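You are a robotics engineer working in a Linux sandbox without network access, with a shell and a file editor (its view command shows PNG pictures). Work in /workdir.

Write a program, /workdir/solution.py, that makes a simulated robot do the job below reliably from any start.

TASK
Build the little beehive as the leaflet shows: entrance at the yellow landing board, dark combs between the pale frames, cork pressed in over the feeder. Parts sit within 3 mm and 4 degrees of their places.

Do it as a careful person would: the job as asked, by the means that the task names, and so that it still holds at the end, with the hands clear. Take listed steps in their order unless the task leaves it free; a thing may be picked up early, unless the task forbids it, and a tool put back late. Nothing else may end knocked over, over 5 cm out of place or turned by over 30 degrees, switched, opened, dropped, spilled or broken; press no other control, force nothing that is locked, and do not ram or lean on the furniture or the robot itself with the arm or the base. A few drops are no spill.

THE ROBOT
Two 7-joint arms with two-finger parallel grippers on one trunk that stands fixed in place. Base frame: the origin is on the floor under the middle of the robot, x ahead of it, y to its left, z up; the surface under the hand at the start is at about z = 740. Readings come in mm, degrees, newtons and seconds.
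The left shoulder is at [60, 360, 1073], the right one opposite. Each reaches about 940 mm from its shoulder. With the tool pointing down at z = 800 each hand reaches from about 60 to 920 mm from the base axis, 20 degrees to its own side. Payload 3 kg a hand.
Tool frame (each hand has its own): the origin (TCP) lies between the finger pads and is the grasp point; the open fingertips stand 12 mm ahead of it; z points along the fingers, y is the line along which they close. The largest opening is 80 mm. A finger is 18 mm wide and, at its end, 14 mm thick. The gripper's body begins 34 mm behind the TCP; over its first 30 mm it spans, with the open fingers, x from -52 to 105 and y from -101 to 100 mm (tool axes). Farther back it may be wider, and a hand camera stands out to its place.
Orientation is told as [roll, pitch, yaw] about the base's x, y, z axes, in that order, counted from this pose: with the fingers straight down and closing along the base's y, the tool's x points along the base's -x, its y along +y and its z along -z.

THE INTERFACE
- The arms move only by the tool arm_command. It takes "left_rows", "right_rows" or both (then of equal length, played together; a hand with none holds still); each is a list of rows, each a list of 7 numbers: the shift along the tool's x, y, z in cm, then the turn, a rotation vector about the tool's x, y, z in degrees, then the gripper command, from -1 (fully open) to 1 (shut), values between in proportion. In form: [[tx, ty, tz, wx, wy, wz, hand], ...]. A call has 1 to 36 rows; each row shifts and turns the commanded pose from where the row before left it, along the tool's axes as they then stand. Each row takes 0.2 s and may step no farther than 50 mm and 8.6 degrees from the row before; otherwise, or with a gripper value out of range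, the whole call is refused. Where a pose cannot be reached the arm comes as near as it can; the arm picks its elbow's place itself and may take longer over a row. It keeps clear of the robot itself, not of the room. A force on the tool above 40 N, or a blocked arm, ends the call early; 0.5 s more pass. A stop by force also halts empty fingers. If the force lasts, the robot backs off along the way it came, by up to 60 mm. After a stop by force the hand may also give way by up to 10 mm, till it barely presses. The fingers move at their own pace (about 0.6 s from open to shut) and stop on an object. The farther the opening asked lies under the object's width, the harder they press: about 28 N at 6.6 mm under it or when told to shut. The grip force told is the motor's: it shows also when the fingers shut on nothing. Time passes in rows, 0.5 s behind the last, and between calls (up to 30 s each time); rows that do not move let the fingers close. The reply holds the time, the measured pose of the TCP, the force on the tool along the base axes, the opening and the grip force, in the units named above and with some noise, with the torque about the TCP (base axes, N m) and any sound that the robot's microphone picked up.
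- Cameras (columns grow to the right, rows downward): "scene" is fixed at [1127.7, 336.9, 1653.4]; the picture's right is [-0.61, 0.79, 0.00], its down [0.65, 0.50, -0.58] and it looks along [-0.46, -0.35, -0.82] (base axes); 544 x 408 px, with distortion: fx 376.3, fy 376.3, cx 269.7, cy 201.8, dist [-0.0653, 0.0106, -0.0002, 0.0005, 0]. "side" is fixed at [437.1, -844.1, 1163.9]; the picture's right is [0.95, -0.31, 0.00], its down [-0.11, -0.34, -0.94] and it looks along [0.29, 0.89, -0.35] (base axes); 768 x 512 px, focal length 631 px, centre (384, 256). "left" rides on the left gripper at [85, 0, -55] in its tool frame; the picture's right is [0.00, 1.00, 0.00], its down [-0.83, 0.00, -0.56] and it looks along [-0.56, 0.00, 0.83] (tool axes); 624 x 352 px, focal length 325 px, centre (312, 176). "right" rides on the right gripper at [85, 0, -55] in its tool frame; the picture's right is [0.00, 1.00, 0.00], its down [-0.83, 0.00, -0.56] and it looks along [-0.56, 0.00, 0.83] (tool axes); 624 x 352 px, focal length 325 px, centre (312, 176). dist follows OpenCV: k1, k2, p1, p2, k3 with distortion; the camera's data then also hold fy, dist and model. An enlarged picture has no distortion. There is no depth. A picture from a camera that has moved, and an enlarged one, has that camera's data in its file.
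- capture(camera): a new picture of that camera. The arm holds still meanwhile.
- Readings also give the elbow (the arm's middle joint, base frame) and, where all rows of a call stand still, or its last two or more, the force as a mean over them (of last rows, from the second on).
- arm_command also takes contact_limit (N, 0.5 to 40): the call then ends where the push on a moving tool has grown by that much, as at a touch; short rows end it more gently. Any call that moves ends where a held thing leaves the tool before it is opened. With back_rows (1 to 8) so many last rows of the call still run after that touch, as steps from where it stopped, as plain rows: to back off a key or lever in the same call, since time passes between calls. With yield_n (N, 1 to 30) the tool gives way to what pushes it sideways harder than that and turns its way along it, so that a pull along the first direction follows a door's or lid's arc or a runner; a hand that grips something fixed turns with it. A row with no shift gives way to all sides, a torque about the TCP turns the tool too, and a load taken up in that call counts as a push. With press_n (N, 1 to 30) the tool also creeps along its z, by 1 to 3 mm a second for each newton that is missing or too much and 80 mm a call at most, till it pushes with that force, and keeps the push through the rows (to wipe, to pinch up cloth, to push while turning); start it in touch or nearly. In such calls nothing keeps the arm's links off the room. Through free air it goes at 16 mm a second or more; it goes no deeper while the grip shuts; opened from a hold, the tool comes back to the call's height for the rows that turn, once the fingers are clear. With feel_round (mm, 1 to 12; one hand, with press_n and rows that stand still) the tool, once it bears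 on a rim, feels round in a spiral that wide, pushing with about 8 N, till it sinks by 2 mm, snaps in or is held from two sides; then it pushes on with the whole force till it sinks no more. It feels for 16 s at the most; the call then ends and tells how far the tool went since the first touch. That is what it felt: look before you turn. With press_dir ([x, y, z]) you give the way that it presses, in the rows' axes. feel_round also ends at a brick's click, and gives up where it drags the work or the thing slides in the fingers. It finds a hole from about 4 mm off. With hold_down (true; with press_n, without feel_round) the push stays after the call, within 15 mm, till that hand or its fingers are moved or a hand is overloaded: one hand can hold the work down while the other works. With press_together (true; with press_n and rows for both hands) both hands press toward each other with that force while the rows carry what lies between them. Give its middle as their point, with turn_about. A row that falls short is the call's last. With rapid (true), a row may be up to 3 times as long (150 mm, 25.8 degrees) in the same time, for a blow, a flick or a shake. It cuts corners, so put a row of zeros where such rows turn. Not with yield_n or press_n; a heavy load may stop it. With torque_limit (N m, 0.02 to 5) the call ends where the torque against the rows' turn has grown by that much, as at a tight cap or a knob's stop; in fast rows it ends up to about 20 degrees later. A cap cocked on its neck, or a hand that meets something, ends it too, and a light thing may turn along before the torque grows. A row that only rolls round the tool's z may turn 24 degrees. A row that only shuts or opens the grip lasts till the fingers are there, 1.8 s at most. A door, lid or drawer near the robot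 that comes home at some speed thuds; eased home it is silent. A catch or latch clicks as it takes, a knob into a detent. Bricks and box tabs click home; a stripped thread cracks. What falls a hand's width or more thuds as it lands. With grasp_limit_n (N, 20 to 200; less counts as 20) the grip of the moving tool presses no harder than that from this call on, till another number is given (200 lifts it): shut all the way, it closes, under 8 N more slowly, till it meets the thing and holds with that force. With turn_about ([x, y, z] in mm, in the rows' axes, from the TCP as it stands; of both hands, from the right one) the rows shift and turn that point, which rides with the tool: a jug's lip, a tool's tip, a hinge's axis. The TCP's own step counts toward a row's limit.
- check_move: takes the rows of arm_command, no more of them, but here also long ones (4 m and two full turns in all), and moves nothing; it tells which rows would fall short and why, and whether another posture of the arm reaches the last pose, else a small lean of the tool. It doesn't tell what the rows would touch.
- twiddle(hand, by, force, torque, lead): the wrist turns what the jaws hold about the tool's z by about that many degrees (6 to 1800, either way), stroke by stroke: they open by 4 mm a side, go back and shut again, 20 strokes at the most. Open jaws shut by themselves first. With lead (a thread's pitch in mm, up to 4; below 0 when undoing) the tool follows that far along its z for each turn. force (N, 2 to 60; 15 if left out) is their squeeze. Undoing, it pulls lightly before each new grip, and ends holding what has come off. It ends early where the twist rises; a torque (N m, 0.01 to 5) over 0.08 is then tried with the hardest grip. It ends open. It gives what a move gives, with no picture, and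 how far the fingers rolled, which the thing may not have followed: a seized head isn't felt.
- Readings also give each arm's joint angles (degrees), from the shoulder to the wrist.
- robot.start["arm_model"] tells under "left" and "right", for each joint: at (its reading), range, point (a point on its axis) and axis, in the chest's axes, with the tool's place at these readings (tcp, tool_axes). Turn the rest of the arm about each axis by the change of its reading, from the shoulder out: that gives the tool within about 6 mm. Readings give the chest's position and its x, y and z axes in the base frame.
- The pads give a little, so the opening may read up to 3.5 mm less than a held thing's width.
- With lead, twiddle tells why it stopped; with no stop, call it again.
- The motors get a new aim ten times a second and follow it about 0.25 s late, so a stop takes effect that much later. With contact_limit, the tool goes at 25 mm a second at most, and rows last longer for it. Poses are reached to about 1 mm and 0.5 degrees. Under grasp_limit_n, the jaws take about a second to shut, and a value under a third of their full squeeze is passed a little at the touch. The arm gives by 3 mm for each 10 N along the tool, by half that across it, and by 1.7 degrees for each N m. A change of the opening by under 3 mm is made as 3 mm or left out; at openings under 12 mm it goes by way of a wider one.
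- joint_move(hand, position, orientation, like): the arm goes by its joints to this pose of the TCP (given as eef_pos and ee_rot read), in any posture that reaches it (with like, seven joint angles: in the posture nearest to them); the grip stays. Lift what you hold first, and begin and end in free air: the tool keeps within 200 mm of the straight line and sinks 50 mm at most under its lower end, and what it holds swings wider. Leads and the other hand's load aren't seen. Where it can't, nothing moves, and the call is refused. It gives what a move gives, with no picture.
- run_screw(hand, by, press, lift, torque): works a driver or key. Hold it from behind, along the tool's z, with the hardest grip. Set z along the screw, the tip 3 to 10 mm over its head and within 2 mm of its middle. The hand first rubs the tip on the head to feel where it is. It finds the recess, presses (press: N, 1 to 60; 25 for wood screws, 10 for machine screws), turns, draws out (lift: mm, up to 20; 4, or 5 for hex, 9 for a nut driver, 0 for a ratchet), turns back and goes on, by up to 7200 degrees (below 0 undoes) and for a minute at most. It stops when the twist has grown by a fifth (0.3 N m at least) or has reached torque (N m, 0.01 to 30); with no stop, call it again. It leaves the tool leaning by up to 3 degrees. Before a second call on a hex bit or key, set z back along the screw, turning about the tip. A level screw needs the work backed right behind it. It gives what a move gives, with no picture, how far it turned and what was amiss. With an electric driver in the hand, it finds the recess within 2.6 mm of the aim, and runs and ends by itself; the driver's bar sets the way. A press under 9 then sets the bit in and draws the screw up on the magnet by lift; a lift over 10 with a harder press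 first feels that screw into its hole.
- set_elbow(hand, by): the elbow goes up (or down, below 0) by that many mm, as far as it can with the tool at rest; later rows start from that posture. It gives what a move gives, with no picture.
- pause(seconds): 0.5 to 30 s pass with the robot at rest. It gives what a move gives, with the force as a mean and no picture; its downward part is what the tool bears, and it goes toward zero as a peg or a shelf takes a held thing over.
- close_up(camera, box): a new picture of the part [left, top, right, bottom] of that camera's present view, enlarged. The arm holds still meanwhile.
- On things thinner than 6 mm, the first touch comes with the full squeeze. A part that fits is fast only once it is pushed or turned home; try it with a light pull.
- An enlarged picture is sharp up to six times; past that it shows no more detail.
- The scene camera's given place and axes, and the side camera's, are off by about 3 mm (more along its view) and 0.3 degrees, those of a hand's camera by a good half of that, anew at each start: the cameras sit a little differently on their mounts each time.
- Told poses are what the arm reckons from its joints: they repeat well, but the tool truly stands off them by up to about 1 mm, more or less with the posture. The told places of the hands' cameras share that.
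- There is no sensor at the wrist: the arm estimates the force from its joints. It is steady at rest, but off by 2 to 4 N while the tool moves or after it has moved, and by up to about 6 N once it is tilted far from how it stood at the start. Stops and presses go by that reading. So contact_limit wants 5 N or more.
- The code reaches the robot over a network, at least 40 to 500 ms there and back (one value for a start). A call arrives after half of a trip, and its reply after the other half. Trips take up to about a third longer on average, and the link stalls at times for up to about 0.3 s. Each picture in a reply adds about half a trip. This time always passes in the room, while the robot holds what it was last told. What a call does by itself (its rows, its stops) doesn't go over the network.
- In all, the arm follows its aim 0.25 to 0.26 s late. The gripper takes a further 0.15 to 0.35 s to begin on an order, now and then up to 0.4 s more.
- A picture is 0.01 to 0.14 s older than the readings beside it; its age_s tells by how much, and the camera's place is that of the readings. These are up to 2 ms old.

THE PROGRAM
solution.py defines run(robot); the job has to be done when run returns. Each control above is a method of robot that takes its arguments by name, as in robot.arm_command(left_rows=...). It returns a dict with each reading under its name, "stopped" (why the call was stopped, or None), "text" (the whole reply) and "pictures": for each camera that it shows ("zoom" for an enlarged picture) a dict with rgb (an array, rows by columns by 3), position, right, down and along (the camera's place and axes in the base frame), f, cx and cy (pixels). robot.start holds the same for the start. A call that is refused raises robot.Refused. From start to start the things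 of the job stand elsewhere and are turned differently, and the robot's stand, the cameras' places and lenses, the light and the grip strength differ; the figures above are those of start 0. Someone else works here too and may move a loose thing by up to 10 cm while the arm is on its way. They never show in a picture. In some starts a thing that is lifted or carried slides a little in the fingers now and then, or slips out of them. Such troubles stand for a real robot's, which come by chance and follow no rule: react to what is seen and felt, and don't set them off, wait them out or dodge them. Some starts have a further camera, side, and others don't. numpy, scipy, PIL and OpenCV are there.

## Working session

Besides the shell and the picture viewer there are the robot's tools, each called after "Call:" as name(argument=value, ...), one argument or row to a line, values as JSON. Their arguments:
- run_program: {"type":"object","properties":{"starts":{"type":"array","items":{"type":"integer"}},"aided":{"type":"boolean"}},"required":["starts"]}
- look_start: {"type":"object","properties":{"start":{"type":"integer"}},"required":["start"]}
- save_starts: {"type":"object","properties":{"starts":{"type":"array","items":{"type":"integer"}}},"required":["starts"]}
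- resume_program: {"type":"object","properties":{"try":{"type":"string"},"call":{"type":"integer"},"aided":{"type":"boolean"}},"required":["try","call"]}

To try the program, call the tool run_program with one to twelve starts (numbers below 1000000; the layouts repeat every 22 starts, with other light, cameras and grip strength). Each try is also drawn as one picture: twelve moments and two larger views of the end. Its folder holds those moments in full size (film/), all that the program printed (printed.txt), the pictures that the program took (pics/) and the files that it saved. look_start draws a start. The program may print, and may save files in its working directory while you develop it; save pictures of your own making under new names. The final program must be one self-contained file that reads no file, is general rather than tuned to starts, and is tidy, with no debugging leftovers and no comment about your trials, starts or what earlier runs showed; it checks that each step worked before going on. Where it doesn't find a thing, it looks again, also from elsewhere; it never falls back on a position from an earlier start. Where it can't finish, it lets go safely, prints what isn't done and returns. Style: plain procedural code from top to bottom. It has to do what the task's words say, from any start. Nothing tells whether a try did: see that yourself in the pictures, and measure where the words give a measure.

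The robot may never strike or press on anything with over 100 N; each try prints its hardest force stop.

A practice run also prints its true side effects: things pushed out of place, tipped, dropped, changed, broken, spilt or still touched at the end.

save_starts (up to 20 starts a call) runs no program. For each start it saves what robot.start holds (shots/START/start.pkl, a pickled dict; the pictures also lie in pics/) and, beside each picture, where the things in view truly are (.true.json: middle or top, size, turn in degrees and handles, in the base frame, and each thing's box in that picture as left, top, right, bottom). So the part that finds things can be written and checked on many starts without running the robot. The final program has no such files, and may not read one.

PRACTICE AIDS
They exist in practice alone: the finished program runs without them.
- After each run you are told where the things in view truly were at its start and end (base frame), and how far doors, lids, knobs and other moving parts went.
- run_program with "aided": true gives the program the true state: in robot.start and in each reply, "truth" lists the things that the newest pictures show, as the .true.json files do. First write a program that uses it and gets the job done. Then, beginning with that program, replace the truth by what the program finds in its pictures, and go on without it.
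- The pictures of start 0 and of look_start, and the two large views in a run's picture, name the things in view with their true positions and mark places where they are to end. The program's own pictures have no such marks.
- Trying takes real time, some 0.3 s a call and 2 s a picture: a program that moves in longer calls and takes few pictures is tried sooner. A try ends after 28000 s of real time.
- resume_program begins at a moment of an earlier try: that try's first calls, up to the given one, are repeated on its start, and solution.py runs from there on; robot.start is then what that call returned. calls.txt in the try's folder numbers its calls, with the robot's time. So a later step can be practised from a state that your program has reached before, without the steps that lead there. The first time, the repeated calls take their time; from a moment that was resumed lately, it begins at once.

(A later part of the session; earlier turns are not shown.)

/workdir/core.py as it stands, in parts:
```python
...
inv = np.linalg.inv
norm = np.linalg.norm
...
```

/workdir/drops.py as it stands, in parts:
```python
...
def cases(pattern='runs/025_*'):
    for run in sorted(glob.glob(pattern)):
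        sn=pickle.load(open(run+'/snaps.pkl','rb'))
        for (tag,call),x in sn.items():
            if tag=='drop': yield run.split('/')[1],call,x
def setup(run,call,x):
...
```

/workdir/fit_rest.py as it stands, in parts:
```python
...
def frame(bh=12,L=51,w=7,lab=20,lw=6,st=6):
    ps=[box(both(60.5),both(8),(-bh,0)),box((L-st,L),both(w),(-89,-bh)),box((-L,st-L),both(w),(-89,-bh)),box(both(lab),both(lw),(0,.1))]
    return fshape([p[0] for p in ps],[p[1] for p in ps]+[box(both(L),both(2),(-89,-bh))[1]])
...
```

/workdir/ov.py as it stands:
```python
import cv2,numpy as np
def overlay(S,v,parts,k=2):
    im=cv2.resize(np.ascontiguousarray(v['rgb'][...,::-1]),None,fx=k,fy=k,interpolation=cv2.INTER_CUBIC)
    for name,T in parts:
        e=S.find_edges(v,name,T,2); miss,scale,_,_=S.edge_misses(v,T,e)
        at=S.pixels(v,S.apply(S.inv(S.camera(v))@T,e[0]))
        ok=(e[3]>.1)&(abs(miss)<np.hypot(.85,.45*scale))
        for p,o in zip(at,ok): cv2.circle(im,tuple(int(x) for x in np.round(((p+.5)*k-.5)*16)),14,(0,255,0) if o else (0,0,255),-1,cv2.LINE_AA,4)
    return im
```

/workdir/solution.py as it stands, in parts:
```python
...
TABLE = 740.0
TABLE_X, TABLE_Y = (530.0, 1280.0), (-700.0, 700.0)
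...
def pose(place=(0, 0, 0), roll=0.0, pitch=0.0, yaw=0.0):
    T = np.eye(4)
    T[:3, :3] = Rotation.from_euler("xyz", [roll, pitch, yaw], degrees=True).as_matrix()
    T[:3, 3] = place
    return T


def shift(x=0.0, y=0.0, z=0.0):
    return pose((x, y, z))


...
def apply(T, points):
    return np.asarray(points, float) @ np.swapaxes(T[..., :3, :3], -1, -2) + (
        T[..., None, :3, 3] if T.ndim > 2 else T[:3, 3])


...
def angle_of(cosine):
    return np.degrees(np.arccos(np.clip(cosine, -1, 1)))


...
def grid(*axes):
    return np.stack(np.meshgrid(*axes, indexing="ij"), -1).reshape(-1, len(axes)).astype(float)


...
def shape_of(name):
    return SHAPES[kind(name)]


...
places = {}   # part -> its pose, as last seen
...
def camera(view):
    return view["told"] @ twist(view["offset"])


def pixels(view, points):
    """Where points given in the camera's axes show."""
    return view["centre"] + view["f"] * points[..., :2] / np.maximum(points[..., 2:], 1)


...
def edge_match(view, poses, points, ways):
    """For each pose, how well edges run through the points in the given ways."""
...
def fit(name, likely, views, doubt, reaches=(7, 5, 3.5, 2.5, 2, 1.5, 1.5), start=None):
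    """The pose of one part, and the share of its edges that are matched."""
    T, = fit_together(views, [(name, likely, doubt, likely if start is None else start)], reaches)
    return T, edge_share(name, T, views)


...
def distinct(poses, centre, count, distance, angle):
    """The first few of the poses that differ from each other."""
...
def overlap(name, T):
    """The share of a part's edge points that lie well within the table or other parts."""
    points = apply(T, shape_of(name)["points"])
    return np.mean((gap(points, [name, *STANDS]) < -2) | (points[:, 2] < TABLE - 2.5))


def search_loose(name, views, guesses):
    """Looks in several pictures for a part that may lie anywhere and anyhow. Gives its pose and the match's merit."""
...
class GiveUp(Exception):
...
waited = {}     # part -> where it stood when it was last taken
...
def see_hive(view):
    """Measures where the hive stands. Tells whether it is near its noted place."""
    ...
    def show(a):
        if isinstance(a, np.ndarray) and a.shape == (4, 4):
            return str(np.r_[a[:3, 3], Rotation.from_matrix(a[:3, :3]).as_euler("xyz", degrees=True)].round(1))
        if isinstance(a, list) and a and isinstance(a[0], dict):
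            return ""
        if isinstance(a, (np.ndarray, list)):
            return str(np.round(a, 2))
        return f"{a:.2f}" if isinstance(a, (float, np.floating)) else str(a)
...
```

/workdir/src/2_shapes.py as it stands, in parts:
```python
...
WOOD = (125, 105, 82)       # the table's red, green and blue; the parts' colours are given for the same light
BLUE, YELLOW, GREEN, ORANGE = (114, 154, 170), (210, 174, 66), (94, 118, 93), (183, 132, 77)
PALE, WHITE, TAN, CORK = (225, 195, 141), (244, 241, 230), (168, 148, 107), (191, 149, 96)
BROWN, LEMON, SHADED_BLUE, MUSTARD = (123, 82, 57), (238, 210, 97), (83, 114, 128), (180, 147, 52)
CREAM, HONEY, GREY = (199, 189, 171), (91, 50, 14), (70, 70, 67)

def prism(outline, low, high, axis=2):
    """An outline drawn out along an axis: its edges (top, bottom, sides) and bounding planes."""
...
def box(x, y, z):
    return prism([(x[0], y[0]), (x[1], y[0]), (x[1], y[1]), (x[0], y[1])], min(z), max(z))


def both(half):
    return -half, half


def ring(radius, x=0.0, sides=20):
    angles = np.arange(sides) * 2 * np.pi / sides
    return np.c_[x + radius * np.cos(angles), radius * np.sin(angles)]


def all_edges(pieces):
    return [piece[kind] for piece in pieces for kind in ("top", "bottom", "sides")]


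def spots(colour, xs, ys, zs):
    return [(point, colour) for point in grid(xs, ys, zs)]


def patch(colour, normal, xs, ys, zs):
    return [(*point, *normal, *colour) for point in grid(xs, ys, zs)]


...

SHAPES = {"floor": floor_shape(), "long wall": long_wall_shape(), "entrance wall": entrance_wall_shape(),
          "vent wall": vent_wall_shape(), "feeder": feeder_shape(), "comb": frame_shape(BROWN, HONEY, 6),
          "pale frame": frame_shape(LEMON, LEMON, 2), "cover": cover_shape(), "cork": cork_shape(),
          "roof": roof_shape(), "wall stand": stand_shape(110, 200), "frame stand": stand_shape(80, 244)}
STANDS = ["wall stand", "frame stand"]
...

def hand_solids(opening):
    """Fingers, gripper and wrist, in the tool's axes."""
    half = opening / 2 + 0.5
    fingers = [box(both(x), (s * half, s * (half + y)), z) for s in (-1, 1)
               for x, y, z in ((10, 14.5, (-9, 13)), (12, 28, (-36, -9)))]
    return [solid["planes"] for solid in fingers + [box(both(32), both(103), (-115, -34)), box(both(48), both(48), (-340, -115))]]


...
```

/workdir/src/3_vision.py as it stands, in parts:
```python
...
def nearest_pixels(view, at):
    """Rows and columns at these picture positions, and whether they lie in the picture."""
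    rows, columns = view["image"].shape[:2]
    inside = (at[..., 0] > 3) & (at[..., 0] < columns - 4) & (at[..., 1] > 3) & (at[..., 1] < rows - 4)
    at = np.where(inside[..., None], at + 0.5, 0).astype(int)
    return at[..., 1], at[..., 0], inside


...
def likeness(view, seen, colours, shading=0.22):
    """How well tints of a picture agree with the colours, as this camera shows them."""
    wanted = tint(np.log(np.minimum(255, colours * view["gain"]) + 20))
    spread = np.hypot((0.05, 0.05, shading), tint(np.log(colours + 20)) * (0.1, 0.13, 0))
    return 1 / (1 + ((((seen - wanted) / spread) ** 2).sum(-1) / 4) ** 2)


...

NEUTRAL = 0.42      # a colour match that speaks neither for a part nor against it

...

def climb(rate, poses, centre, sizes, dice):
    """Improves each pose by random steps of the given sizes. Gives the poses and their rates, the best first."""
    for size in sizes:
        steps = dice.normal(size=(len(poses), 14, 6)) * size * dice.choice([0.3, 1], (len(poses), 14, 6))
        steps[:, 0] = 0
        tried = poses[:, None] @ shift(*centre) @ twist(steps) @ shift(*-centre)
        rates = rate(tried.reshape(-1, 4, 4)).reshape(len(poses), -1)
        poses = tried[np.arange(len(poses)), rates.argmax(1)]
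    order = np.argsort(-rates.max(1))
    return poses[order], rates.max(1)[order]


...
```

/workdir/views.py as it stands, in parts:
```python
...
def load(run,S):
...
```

View /workdir/v/a.png

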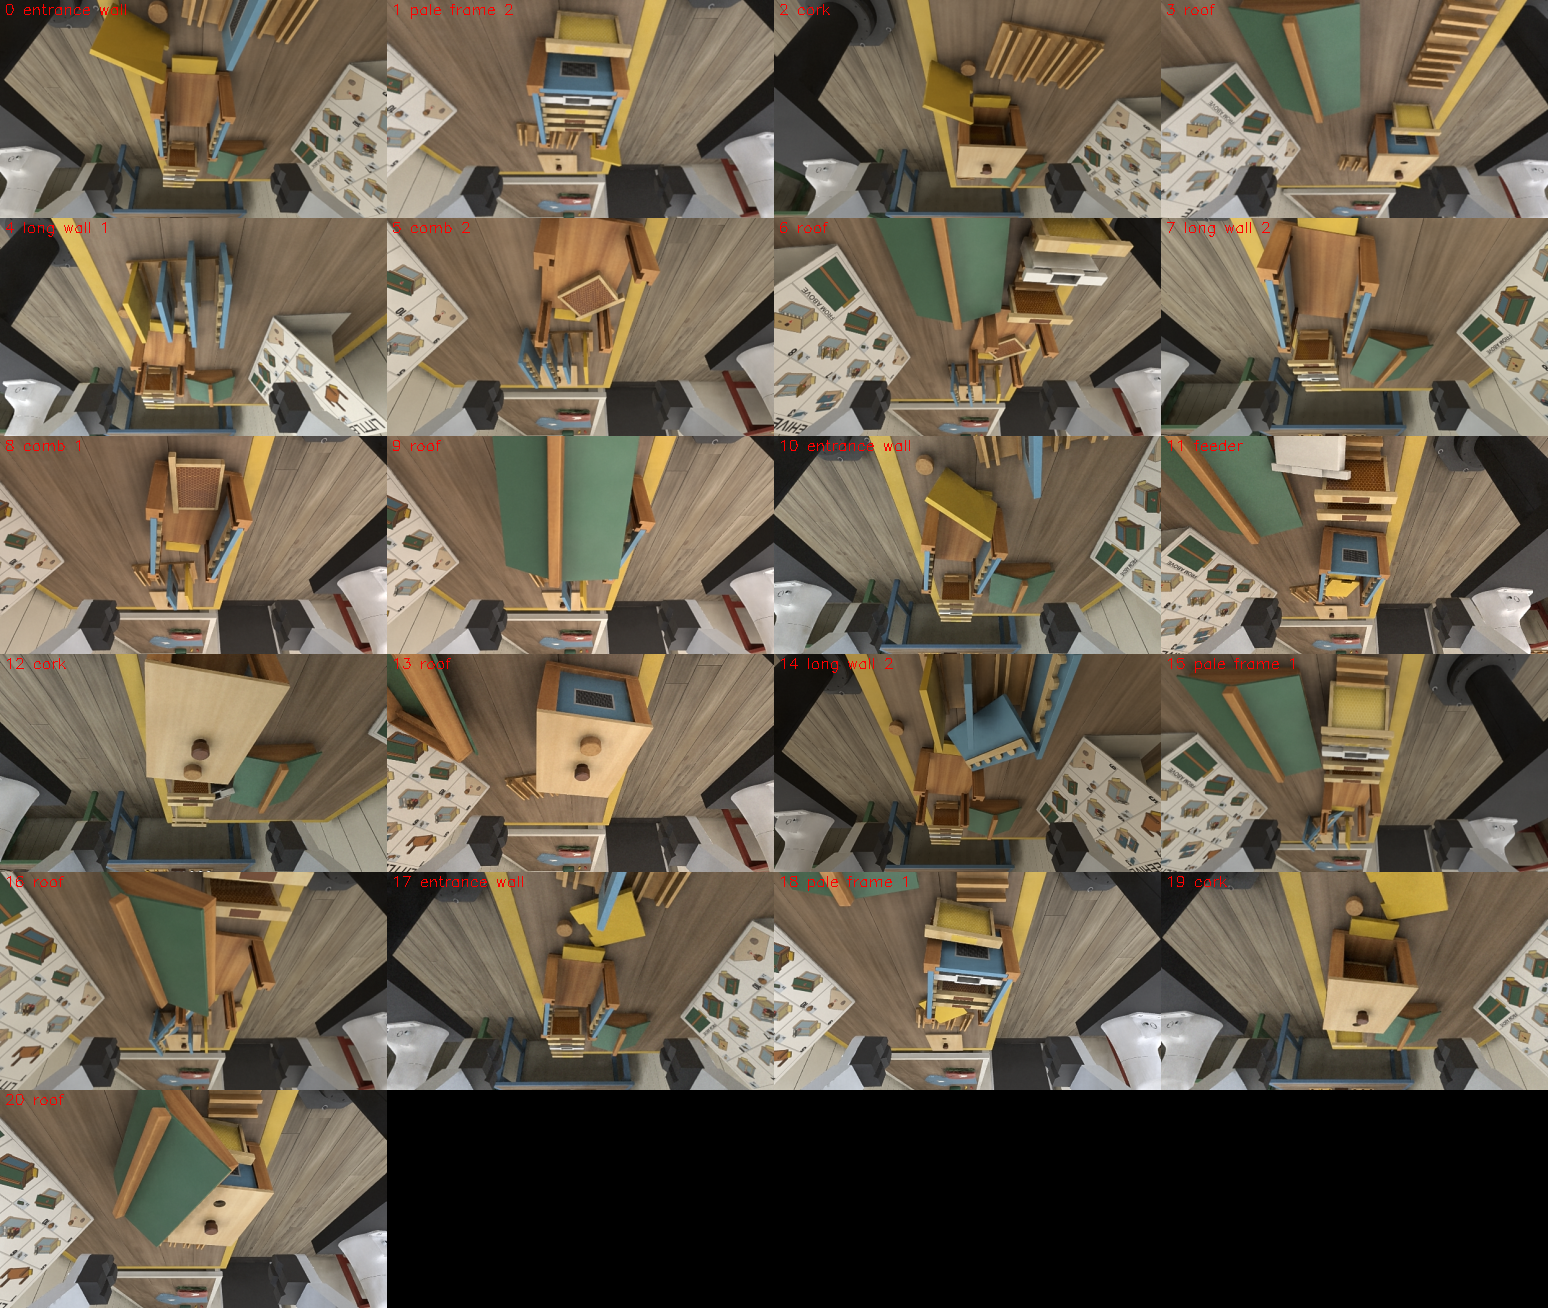

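```bash
cd /workdir && cat > tloose.py <<'E'
import sys,time,pickle,numpy as np,cv2
import solution as S, drops
from ov import overlay
from multiprocessing import Pool
cv2.setNumThreads(1)
C=list(drops.cases())
args=[a for a in sys.argv[1:] if a.isdigit()]
NV=3 if 'v3' in sys.argv else 4
if 'verbose' not in sys.argv: S.trace=lambda *a:None
def one(k):
    run,call,x=C[k]
    side,name,seats,vs,t,target=drops.setup(run,call,x); vs=vs[:NV]
    if S.built and np.linalg.norm(target-S.places['floor'][:2,3])<200: S.see_hive(vs[1])
    guesses=[S.places[name],S.waited.get(name,S.places[name]),*(S.places['floor']@s for s in seats[:2])]
    t0=time.time(); T,m=S.search_loose(name,vs,guesses); t0=time.time()-t0
    c=S.apply(T,S.shape_of(name)['bounds'].mean(0)); tilt=S.angle_of(T[2,2])
    q=min(t,key=lambda q:np.linalg.norm(c-q['centre']))
    d=np.linalg.norm(c-q['centre']); ok=d<4 and abs(tilt-q['tilt'])<3
    print(k,name,f'merit {m:.2f} d {d:.1f} tilt {tilt:.0f}/{q["tilt"]} yaw {np.degrees(np.arctan2(T[1,0],T[0,0])):.0f}/{q["yaw"]} {t0:.0f}s','' if ok else 'WRONG',flush=True)
    if args: cv2.imwrite(f'v/l{k}.png',np.vstack([np.hstack([overlay(S,v,[(name,T)],1.25) for v in vs[i:i+2]]) for i in (0,NV-2)]))
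    return ok,T
if __name__=='__main__':
    ks=list(map(int,args)) or range(len(C))
    with Pool(2) as p: R=p.map(one,ks,1)
    print(sum(r[0] for r in R),'of',len(R))
    pickle.dump(dict(zip(ks,R)),open('v/loose_last.pkl','wb'))
E
export OMP_NUM_THREADS=1 OPENBLAS_NUM_THREADS=1; python3 tloose.py 2>&1 | sort -n
```

```text
0 entrance wall merit 0.86 d 0.6 tilt 90/90 yaw 130/43.0 3s 
1 pale frame 2 merit 0.69 d 0.8 tilt 0/0 yaw 174/-5.0 4s 
2 cork merit 0.67 d 112.3 tilt 139/0 yaw 179/-81.0 2s WRONG
3 roof merit 0.90 d 0.6 tilt 0/0 yaw 91/-89.0 4s 
4 long wall 1 merit 0.71 d 395.5 tilt 54/3 yaw -40/93.0 5s WRONG
5 comb 2 merit 0.78 d 0.8 tilt 90/90 yaw 35/35.0 4s 
6 roof merit 0.88 d 0.6 tilt 0/0 yaw -86/-86.0 4s 
7 long wall 2 merit 0.75 d 400.8 tilt 100/0 yaw -98/80.0 3s WRONG
8 comb 1 merit 0.38 d 69.0 tilt 72/90 yaw 158/89.0 4s WRONG
9 roof merit 0.90 d 1.1 tilt 32/32 yaw -94/-94.0 4s 
10 entrance wall merit 0.45 d 34.2 tilt 165/15 yaw 147/-33.0 3s WRONG
10 of 21
11 feeder merit 0.34 d 384.9 tilt 154/63 yaw 121/4.0 3s WRONG
12 cork merit 0.48 d 8.7 tilt 139/0 yaw 6/-93.0 2s WRONG
13 roof merit 0.34 d 255.1 tilt 61/153 yaw -110/-98.0 3s WRONG
14 long wall 2 merit 0.38 d 34.8 tilt 53/55 yaw 52/54.0 6s WRONG
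15 pale frame 1 merit 0.34 d 37.0 tilt 81/27 yaw -180/-5.0 4s WRONG
16 roof merit 0.80 d 2.8 tilt 40/40 yaw -86/-85.0 4s 
17 entrance wall merit 0.80 d 0.9 tilt 82/82 yaw 116/-64.0 3s 
18 pale frame 1 merit 0.73 d 0.6 tilt 0/0 yaw 167/-13.0 4s 
19 cork merit 0.57 d 11.0 tilt 168/0 yaw 172/-110.0 3s WRONG
20 roof merit 0.81 d 0.7 tilt 52/52 yaw -118/-118.0 4s 
```

```bash
cd /workdir && cat > mktruth.py <<'E'
import sys,time,pickle,numpy as np,cv2
import solution as S, drops
from ov import overlay
from multiprocessing import Pool
from scipy.spatial.transform import Rotation as R
cv2.setNumThreads(1)
C=list(drops.cases()); S.trace=lambda *a:None
def one(k):
    run,call,x=C[k]
    side,name,seats,vs,t,target=drops.setup(run,call,x)
    if S.built and np.linalg.norm(target-S.places['floor'][:2,3])<200: S.see_hive(vs[1])
    q=t[0]; c=S.shape_of(name)['bounds'].mean(0)
    P=np.array([S.shift(*q['centre'])@S.pose(yaw=a)@S.pose(roll=q['tilt'])@S.pose(yaw=b)@S.shift(*-c) for a in range(0,360,4) for b in (range(0,360,4) if q['tilt']>1 else [0])])
    m=S.shape_of(name); sc=sum(S.edge_match(v,P,m['points'][::3],m['ways'][::3]) for v in vs)
    best=[]
    for T in S.distinct(P[np.argsort(-sc)[:1500]],c,30,100,9):
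        U,sh=S.fit(name,T,vs,np.array([1,1,1,3,3,3]),(6,4,3,2,1.5))
        best.append((sh-2*S.overlap(name,U),U))
    sh,T=max(best,key=lambda b:b[0])
    print(k,name,round(sh,2),np.linalg.norm(S.apply(T,c)-q['centre']).round(1),S.angle_of(T[2,2]).round(),q['tilt'],flush=True)
    ims=[]
    for v in vs[1::2]:
        u=S.pixels(v,S.apply(S.inv(S.camera(v)),np.array(q['centre']))); r=60 if name=='cork' else 200 if name=='roof' else 130
        im=overlay(S,v,[(name,T)],1.5); im=cv2.getRectSubPix(im,(int(r*2.2),int(r*2.2)),tuple(map(float,np.clip(u,(0,0),(624,352))*1.5))); im=cv2.resize(im,(250,250),interpolation=cv2.INTER_AREA)
        cv2.putText(im,str(k),(4,14),0,.5,(0,0,255),2); ims.append(im)
    return T,np.hstack(ims)
if __name__=='__main__':
    with Pool(2) as p: Q=p.map(one,range(len(C)),1)
    pickle.dump([q[0] for q in Q],open('v/loose_truth.pkl','wb'))
    ims=[q[1] for q in Q]
    while len(ims)%4: ims.append(ims[0]*0)
    cv2.imwrite('v/a.png',np.vstack([np.hstack(ims[k:k+4]) for k in range(0,len(ims),4)]))
E
export OMP_NUM_THREADS=1 OPENBLAS_NUM_THREADS=1; python3 mktruth.py | sort -n
```

```text
0 entrance wall 0.87 0.5 90.0 90
1 pale frame 2 0.71 0.7 0.0 0
2 cork 0.6 1.0 1.0 0
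3 roof 0.91 0.5 0.0 0
4 long wall 1 0.77 0.6 2.0 3
5 comb 2 0.87 0.8 89.0 90
6 roof 0.88 0.6 0.0 0
7 long wall 2 0.77 1.0 1.0 0
8 comb 1 0.82 1.3 90.0 90
9 roof 0.89 1.0 32.0 32
10 entrance wall 0.89 0.7 15.0 15
11 feeder 0.73 0.7 63.0 63
12 cork 0.23 1.0 1.0 0
13 roof 0.81 1.3 153.0 153
14 long wall 2 0.76 0.5 55.0 55
15 pale frame 1 0.7 2.8 27.0 27
16 roof 0.8 2.6 40.0 40
17 entrance wall 0.81 0.8 82.0 82
18 pale frame 1 0.75 0.5 0.0 0
19 cork 0.84 0.6 0.0 0
20 roof 0.81 0.6 52.0 52
```

View /workdir/v/a.png

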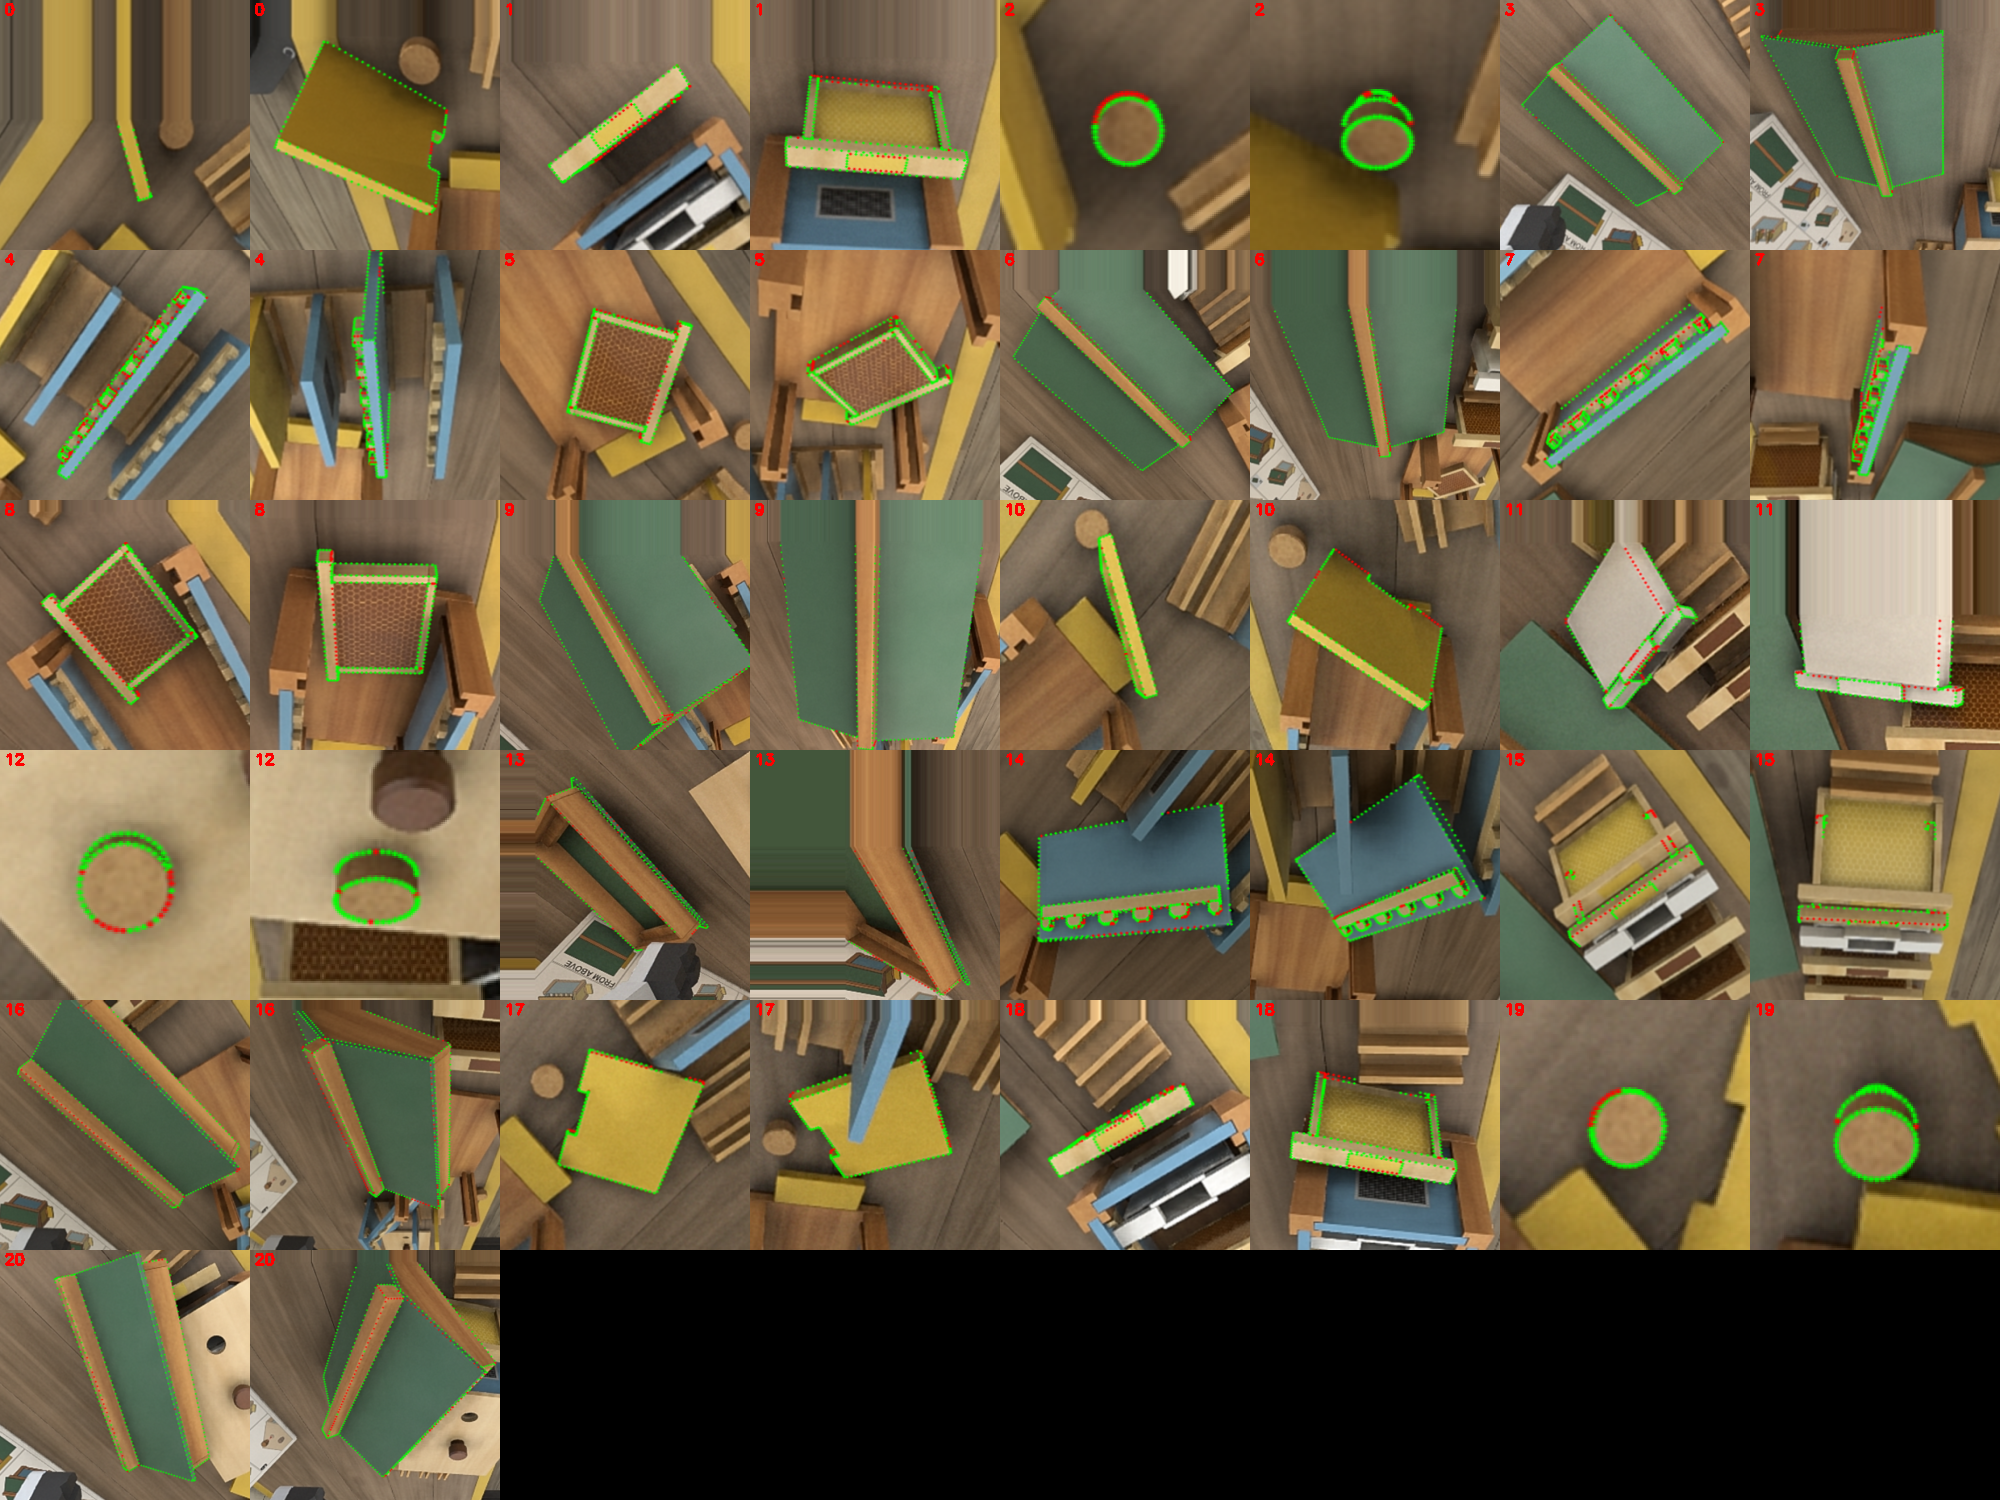

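```bash
cd /workdir && python3 - <<'E'
p='src/2_shapes.py'; s=open(p).read()
a=s.index('def patch('); b=s.index('SHAPES = {')
s=s[:a]+'''def painted(colour, *solids):
    return [{**solid, "colour": colour} for solid in solids]


def shape(edges, solids, coloured):
    """Points along the edges with their directions, the convex solids, and spots of known colour that show from above."""
    points, ways = [], []
    for a, b in np.concatenate(edges):
        count = max(1, round(0.8 * norm(b - a) ** 0.72))
        points += [a + (b - a) * (k + 0.5) / count for k in range(count)]
        ways += [(b - a) / norm(b - a)] * count
    corners = [solid["sides"].reshape(-1, 3) for solid in solids]
    return {"points": np.array(points), "ways": np.array(ways), "corners": corners,
            "solids": [solid["planes"] for solid in solids], "paints": np.array([solid["colour"] for solid in solids]),
            "bounds": np.array([np.concatenate(corners).min(0), np.concatenate(corners).max(0)]),
            "spots": np.array([spot for spot, _ in coloured]), "colours": np.array([colour for _, colour in coloured])}


def floor_shape():
    """Origin under the middle of the box, x away from the landing board."""
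    solids = painted(ORANGE, box(both(107), both(77), (9.5, 19))) + painted(YELLOW, box((-145, -107), both(45), (10.5, 18.5)))
    edges = all_edges(solids)
    post = np.array([(0, 0), (24, 0), (24, 5.9), (18, 5.9), (18, 16.1), (24, 16.1),
                     (24, 24), (16.1, 24), (16.1, 18), (5.9, 18), (5.9, 24), (0, 24)])
    cores = np.array([[(0, 18), (0, 18)], [(0, 24), (0, 5.9)], [(0, 5.9), (0, 24)], [(16.1, 24), (16.1, 24)]])
    for sx, sy in grid((-1, 1), (-1, 1)):
        outline = prism(((107, 77) - post) * (sx, sy), 19, 125)
        edges += [outline["top"], outline["sides"]]
        solids += painted(ORANGE, *(box(sx * (107 - x), sy * (77 - y), (0, 125)) for x, y in cores))
    return shape(edges, solids, spots(YELLOW, [-126], [0, -32, 32], [18.5])
                 + spots(ORANGE, [-98, 98], [-68, 68], [125]) + spots(ORANGE, [-70, 0, 70], [-50, 50], [19]))


def long_wall_shape():
    """Origin in the middle of the top edge, as for all walls and frames; the rail is on the +y side."""
    solids = painted(BLUE, box(both(88.5), both(4.5), (-105, 0))) + painted(TAN, box(both(81.6), (4.5, 11.5), (-31, -19)))
    for k in range(6):
        a, b = max(-81.6, (k - 3) * 32 + 8.7), min(81.6, (k - 2) * 32 - 8.7)
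        solids += painted(TAN, prism([(a, -19), (b, -19), (b, -12), (b - 3, -9), (a + 3, -9), (a, -12)], 4.5, 11.5, 1))
    return shape(all_edges(solids), solids, spots(BLUE, [0, -82, -55, -28, 28, 55, 82], [0], [0])
                 + spots(TAN, [-48, -16, 16, 48], [8.5], [-9]) + spots(SHADED_BLUE, [-64, -22, 22, 64], [-4.5], [-22]))


def entrance_wall_shape():
    outline = [(-58.5, 0), (58.5, 0), (58.5, -105), (22, -105), (22, -96), (-22, -96), (-22, -105), (-58.5, -105)]
    solids = painted(YELLOW, box(both(58.5), both(4.5), (-96, 0)), *(box((22 * s, 58.5 * s), both(4.5), (-105, -96)) for s in (-1, 1)))
    return shape(all_edges([prism(outline, -4.5, 4.5, 1)]), solids, spots(YELLOW, [0, -53, -35, -18, 18, 35, 53], [0], [0]))


def vent_wall_shape():
    wall = painted(BLUE, box(both(58.5), both(4.5), (-105, 0)))
    grille = [prism([(-x, -46 - z), (x, -46 - z), (x, z - 46), (-x, z - 46)], -4.55, 4.55, 1) for x, z in ((30, 18), (27, 15))]
    return shape(all_edges(wall) + [piece[face] for piece in grille for face in ("top", "bottom")],
                 wall + painted(GREY, grille[0]), spots(BLUE, [0, -53, -35, -18, 18, 35, 53], [0], [0]))


def frame_shape(label, filling, half_depth):
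    bars = painted(PALE, box(both(60.5), both(8), (-10, 0)), box((44, 50), both(7.8), (-89, -10)),
                   box((-50, -44), both(7.8), (-89, -10)), box(both(44), both(7.8), (-89, -83)))
    mark = painted(label, box(both(20), both(6), (-1, 0.05)))
    return shape(all_edges(bars) + [mark[0]["top"]], bars + mark + painted(filling, box(both(44), both(half_depth), (-83, -10))),
                 spots(label, [0, -14, -7, 7, 14], [0], [0]) + spots(PALE, [-54, -40, -27, 27, 40, 54], [0], [0]))


def feeder_shape():
    solids = painted(WHITE, box((20, 60.5), both(8), (-10, 0)), box((-60.5, -20), both(8), (-10, 0)),
                     box(both(49.5), both(12), (-89, -10)),
                     box(both(24), (8, 11.6), (-10, 0)), box(both(24), (-11.6, -8), (-10, 0)))
    return shape(all_edges(solids), solids, spots(WHITE, [40, 54, 27, -27, -40, -54], [0], [0]))


def cover_shape():
    """Origin under the middle, x toward the hole."""
    plate, plug, hole = box(both(107), both(77), (6, 12)), box(both(82), both(60), (0, 6)), prism(ring(9.5, 64), -0.05, 12.05)
    neck, knob, crown = prism(ring(9), 12, 21), prism(ring(13), 21, 32), prism(ring(11), 32, 34)
    return shape(all_edges([plate]) + [knob["top"], knob["bottom"], hole["top"]],
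                 painted(PALE, plate, plug) + painted(BROWN, neck, knob, crown) + painted(GREY, hole),
                 spots(BROWN, [0], [0], [34]) + spots(PALE, [-98, -35, 35, 98], [-68, 68], [12]) + spots(PALE, [-64], [0, -4, 4], [12]))


def cork_shape():
    head, shaft = prism(ring(15), 12.3, 24), prism(ring(9), 0, 12.3)
    return shape([head["top"], head["bottom"], shaft["bottom"]], painted(CORK, head, shaft), spots(CORK, [0, -8, 8], [0, -8, 8], [25]))


def roof_shape():
    """Origin under the middle, level with the skirt's lower edge, x along the ridge."""
    solids = painted(ORANGE, box(both(123.5), both(8), (63, 81)),
                     prism([(-86.2, 0), (86.2, 0), (86.2, 35.5), (0, 61), (-86.2, 35.5)], -116.4, 116.4, 0))
    solids += painted(GREEN, *(prism([(0, 64.8), (s * 95, 36.9), (s * 95, 33), (0, 61)], -124, 124, 0) for s in (-1, 1)))
    return shape(all_edges(solids), solids, spots(ORANGE, [0, -112, 112], [0], [81]) + spots(GREEN, [-112, 0, 112], [-84, 84], [40]))


def stand_shape(width, length):
    solids = painted(BEECH, box(both(width / 2), both(length / 2), (0, 27)))
    return shape(all_edges(solids), solids, [])


def table_shape():
    """In the base frame."""
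    solids = (painted(YELLOW, box(TABLE_X, TABLE_Y, (TABLE - 30, TABLE - 0.1)))
              + painted(WOOD, box(np.add(TABLE_X, (35, -35)), np.add(TABLE_Y, (35, -35)), (TABLE - 1, TABLE))))
    return shape(all_edges(solids), solids, [])


'''+s[b:]
s=s.replace('frame_shape(LEMON, LEMON, 2), "cover"','frame_shape(LEMON, WAX, 2), "cover"').replace('"frame stand": stand_shape(80, 244)}','"frame stand": stand_shape(80, 244), "table": table_shape()}')
s=s.replace('''BROWN, LEMON, SHADED_BLUE, MUSTARD = (123, 82, 57), (238, 210, 97), (83, 114, 128), (180, 147, 52)
CREAM, HONEY, GREY = (199, 189, 171), (91, 50, 14), (70, 70, 67)''','''BROWN, LEMON, SHADED_BLUE, BEECH = (123, 82, 57), (238, 210, 97), (83, 114, 128), (185, 140, 85)
WAX, HONEY, GREY = (225, 190, 80), (140, 85, 45), (70, 70, 67)''')
s=s.replace('''def hand_solids(''','''def first_hits(starts, ways, solids):
    """For rays: how far each goes till it meets one of the solids, which that is, and its normal there."""
    lengths, which, normals = np.full(len(ways), np.inf), np.zeros(len(ways), int), np.zeros((len(ways), 3))
    for k, planes in enumerate(solids):
        closing = -ways @ planes[:, :3].T
        cuts = (starts @ planes[:, :3].T - planes[:, 3]) / np.where(closing == 0, 1e-9, closing)
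        entries = np.where(closing >= 0, cuts, -np.inf)
        enter, leave = entries.max(1), np.where(closing < 0, cuts, np.inf).min(1)
        hit = (0 < enter) & (enter < np.minimum(leave, lengths))
        lengths[hit], which[hit], normals[hit] = enter[hit], k, planes[entries[hit].argmax(1), :3]
    return lengths, which, normals


def skin_of(model, dice, count=240):
    """Evenly spread points of a part's surface, their normals, and the solids that they lie on."""
    aims, ways = dice.uniform(*model["bounds"], (9000, 3)), Rotation.random(9000, dice).apply((1, 0, 0))
    lengths, which, normals = first_hits(aims - 400 * ways, ways, model["solids"])
    hit = lengths < np.inf
    points = aims[hit] + (lengths[hit, None] - 400) * ways[hit]
    traits = np.c_[points, 0.1 * np.ptp(model["bounds"], axis=0).max() * normals[hit]]
    chosen, distances = [], np.full(len(points), np.inf)
    for _ in range(count):
        chosen.append(distances.argmax())
        distances = np.minimum(distances, norm(traits - traits[chosen[-1]], axis=1))
    return points[chosen], normals[hit][chosen], which[hit][chosen]


def hand_solids(''')
open(p,'w').write(s)

p='src/3_vision.py'; s=open(p).read()
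a=s.index('NEUTRAL = 0.42'); b=s.index('def climb')
s=s[:a]+'''def backdrop(view, name):
    """Draws the table and the other known parts. Gives each pixel's depth, and the colour that is to be expected there."""
    rows, columns = view["image"].shape[:2]
    rays = np.c_[(grid(np.arange(0.5, rows, 2), np.arange(0.5, columns, 2))[:, ::-1] - view["centre"]) / view["f"],
                 np.ones(rows * columns // 4)]
    depths, colours = np.full(len(rays), 3000.0), np.zeros((len(rays), 3))
    for other, place in {**places, "table": np.eye(4)}.items():
        model, eye = shape_of(other), inv(place) @ camera(view)
        ways = rays @ eye[:3, :3].T
        near = np.flatnonzero(first_hits(eye[:3, 3], ways, [box(*model["bounds"].T)["planes"]])[0] < depths * (other != name))
        lengths, which, _ = first_hits(eye[:3, 3], ways[near], model["solids"])
        nearer = lengths < depths[near]
        depths[near[nearer]], colours[near[nearer]] = lengths[nearer], model["paints"][which[nearer]]
    for place, solids in view["blockers"]:
        eye = inv(place) @ camera(view)
        depths = np.minimum(depths, first_hits(eye[:3, 3], rays @ eye[:3, :3].T, solids)[0])
    return (values.reshape(rows // 2, columns // 2, -1).repeat(2, 0).repeat(2, 1) for values in (depths, colours))


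def evidence_in(view, name):
    """How much each pixel speaks for each of a part's solids rather than for the known scene, and the scene's depth."""
    def shows(colour):
        return np.max([likeness(view, view["tints"], colour * light, 0.13) for light in (1.05, 0.8, 0.6, 0.43)], axis=0)

    depths, expected = backdrop(view, name)
    explained = np.where(expected.any(2), 0.25, 0.6)
    for colour in np.unique(expected[::2, ::2].reshape(-1, 3), axis=0):
        region = cv2.dilate((expected == colour).all(2).astype(np.uint8), np.ones((5, 5), np.uint8))
        explained = np.maximum(explained, region * shows(colour))
    colours, which = np.unique(shape_of(name)["paints"], axis=0, return_inverse=True)
    return np.array([shows(colour) - explained for colour in colours], np.float32)[which.ravel()], depths[..., 0]


def skin_match(skin, views, evidence, ground, poses):
    """For each pose, how much the pictures speak for the part's being there, and how much of it they show."""
    points, normals, which = skin
    matched, shown = 0, 1e-6
    for view, (chart, depths) in zip(views, evidence):
        to_camera = inv(camera(view)) @ poses
        seen = apply(to_camera, points)
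        rows, columns, inside = nearest_pixels(view, pixels(view, seen))
        eyes = -np.einsum("nij,ni->nj", to_camera[:, :3, :3], to_camera[:, :3, 3])
        areas = np.maximum(0, eyes @ normals.T - (points * normals).sum(1)) / norm(eyes, axis=1, keepdims=True)
        areas *= inside & (seen[..., 2] < depths[rows, columns] + 4)
        matched += (areas * chart[which, rows, columns]).mean(1)
        shown += areas.mean(1)
    return matched / len(views), shown / len(views)


'''+s[b:]
open(p,'w').write(s)
E
sh build.sh; cat > /tmp/ev.py <<'E'
import sys; sys.path.insert(0,'/workdir')
import time,pickle,numpy as np,cv2,collections
import solution as S, drops
S.trace=lambda *a:None
np.set_printoptions(suppress=True,precision=2,linewidth=200)
C=list(drops.cases()); TT=pickle.load(open('v/loose_truth.pkl','rb')); ims=[]
for k in (1,5,10,11,14,16,19,8):
    side,name,seats,vs,t,target=drops.setup(*C[k]); t0=time.time()
    ev=[S.evidence_in(v,name) for v in vs]; t1=time.time()-t0
    m=S.shape_of(name); skin=S.skin_of(m,np.random.default_rng(0))
    print(k,name,round(t1,1),np.ravel(S.skin_match(skin,vs,ev,None,TT[k][None])))
    e=ev[3][0].max(0); im=np.dstack([np.clip(-e,0,1),np.clip(e,0,1),np.clip(e,0,1)])*255
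    ims.append(cv2.resize(np.hstack([vs[3]['rgb'][...,::-1],im.astype(np.uint8)]),None,fx=.7,fy=.7,interpolation=cv2.INTER_AREA))
cv2.imwrite('v/a.png',np.vstack([np.hstack(ims[k:k+2]) for k in range(0,len(ims),2)]))
E
python3 /tmp/ev.py
```

```text
1 pale frame 2 3.0 [0.08 0.2 ]
5 comb 2 2.7 [0.03 0.28]
10 entrance wall 2.7 [0.06 0.21]
11 feeder 2.6 [0.09 0.17]
14 long wall 2 2.9 [0.13 0.3 ]
16 roof 2.6 [0.08 0.16]
19 cork 2.3 [0.14 0.22]
8 comb 1 2.6 [0.03 0.25]
```

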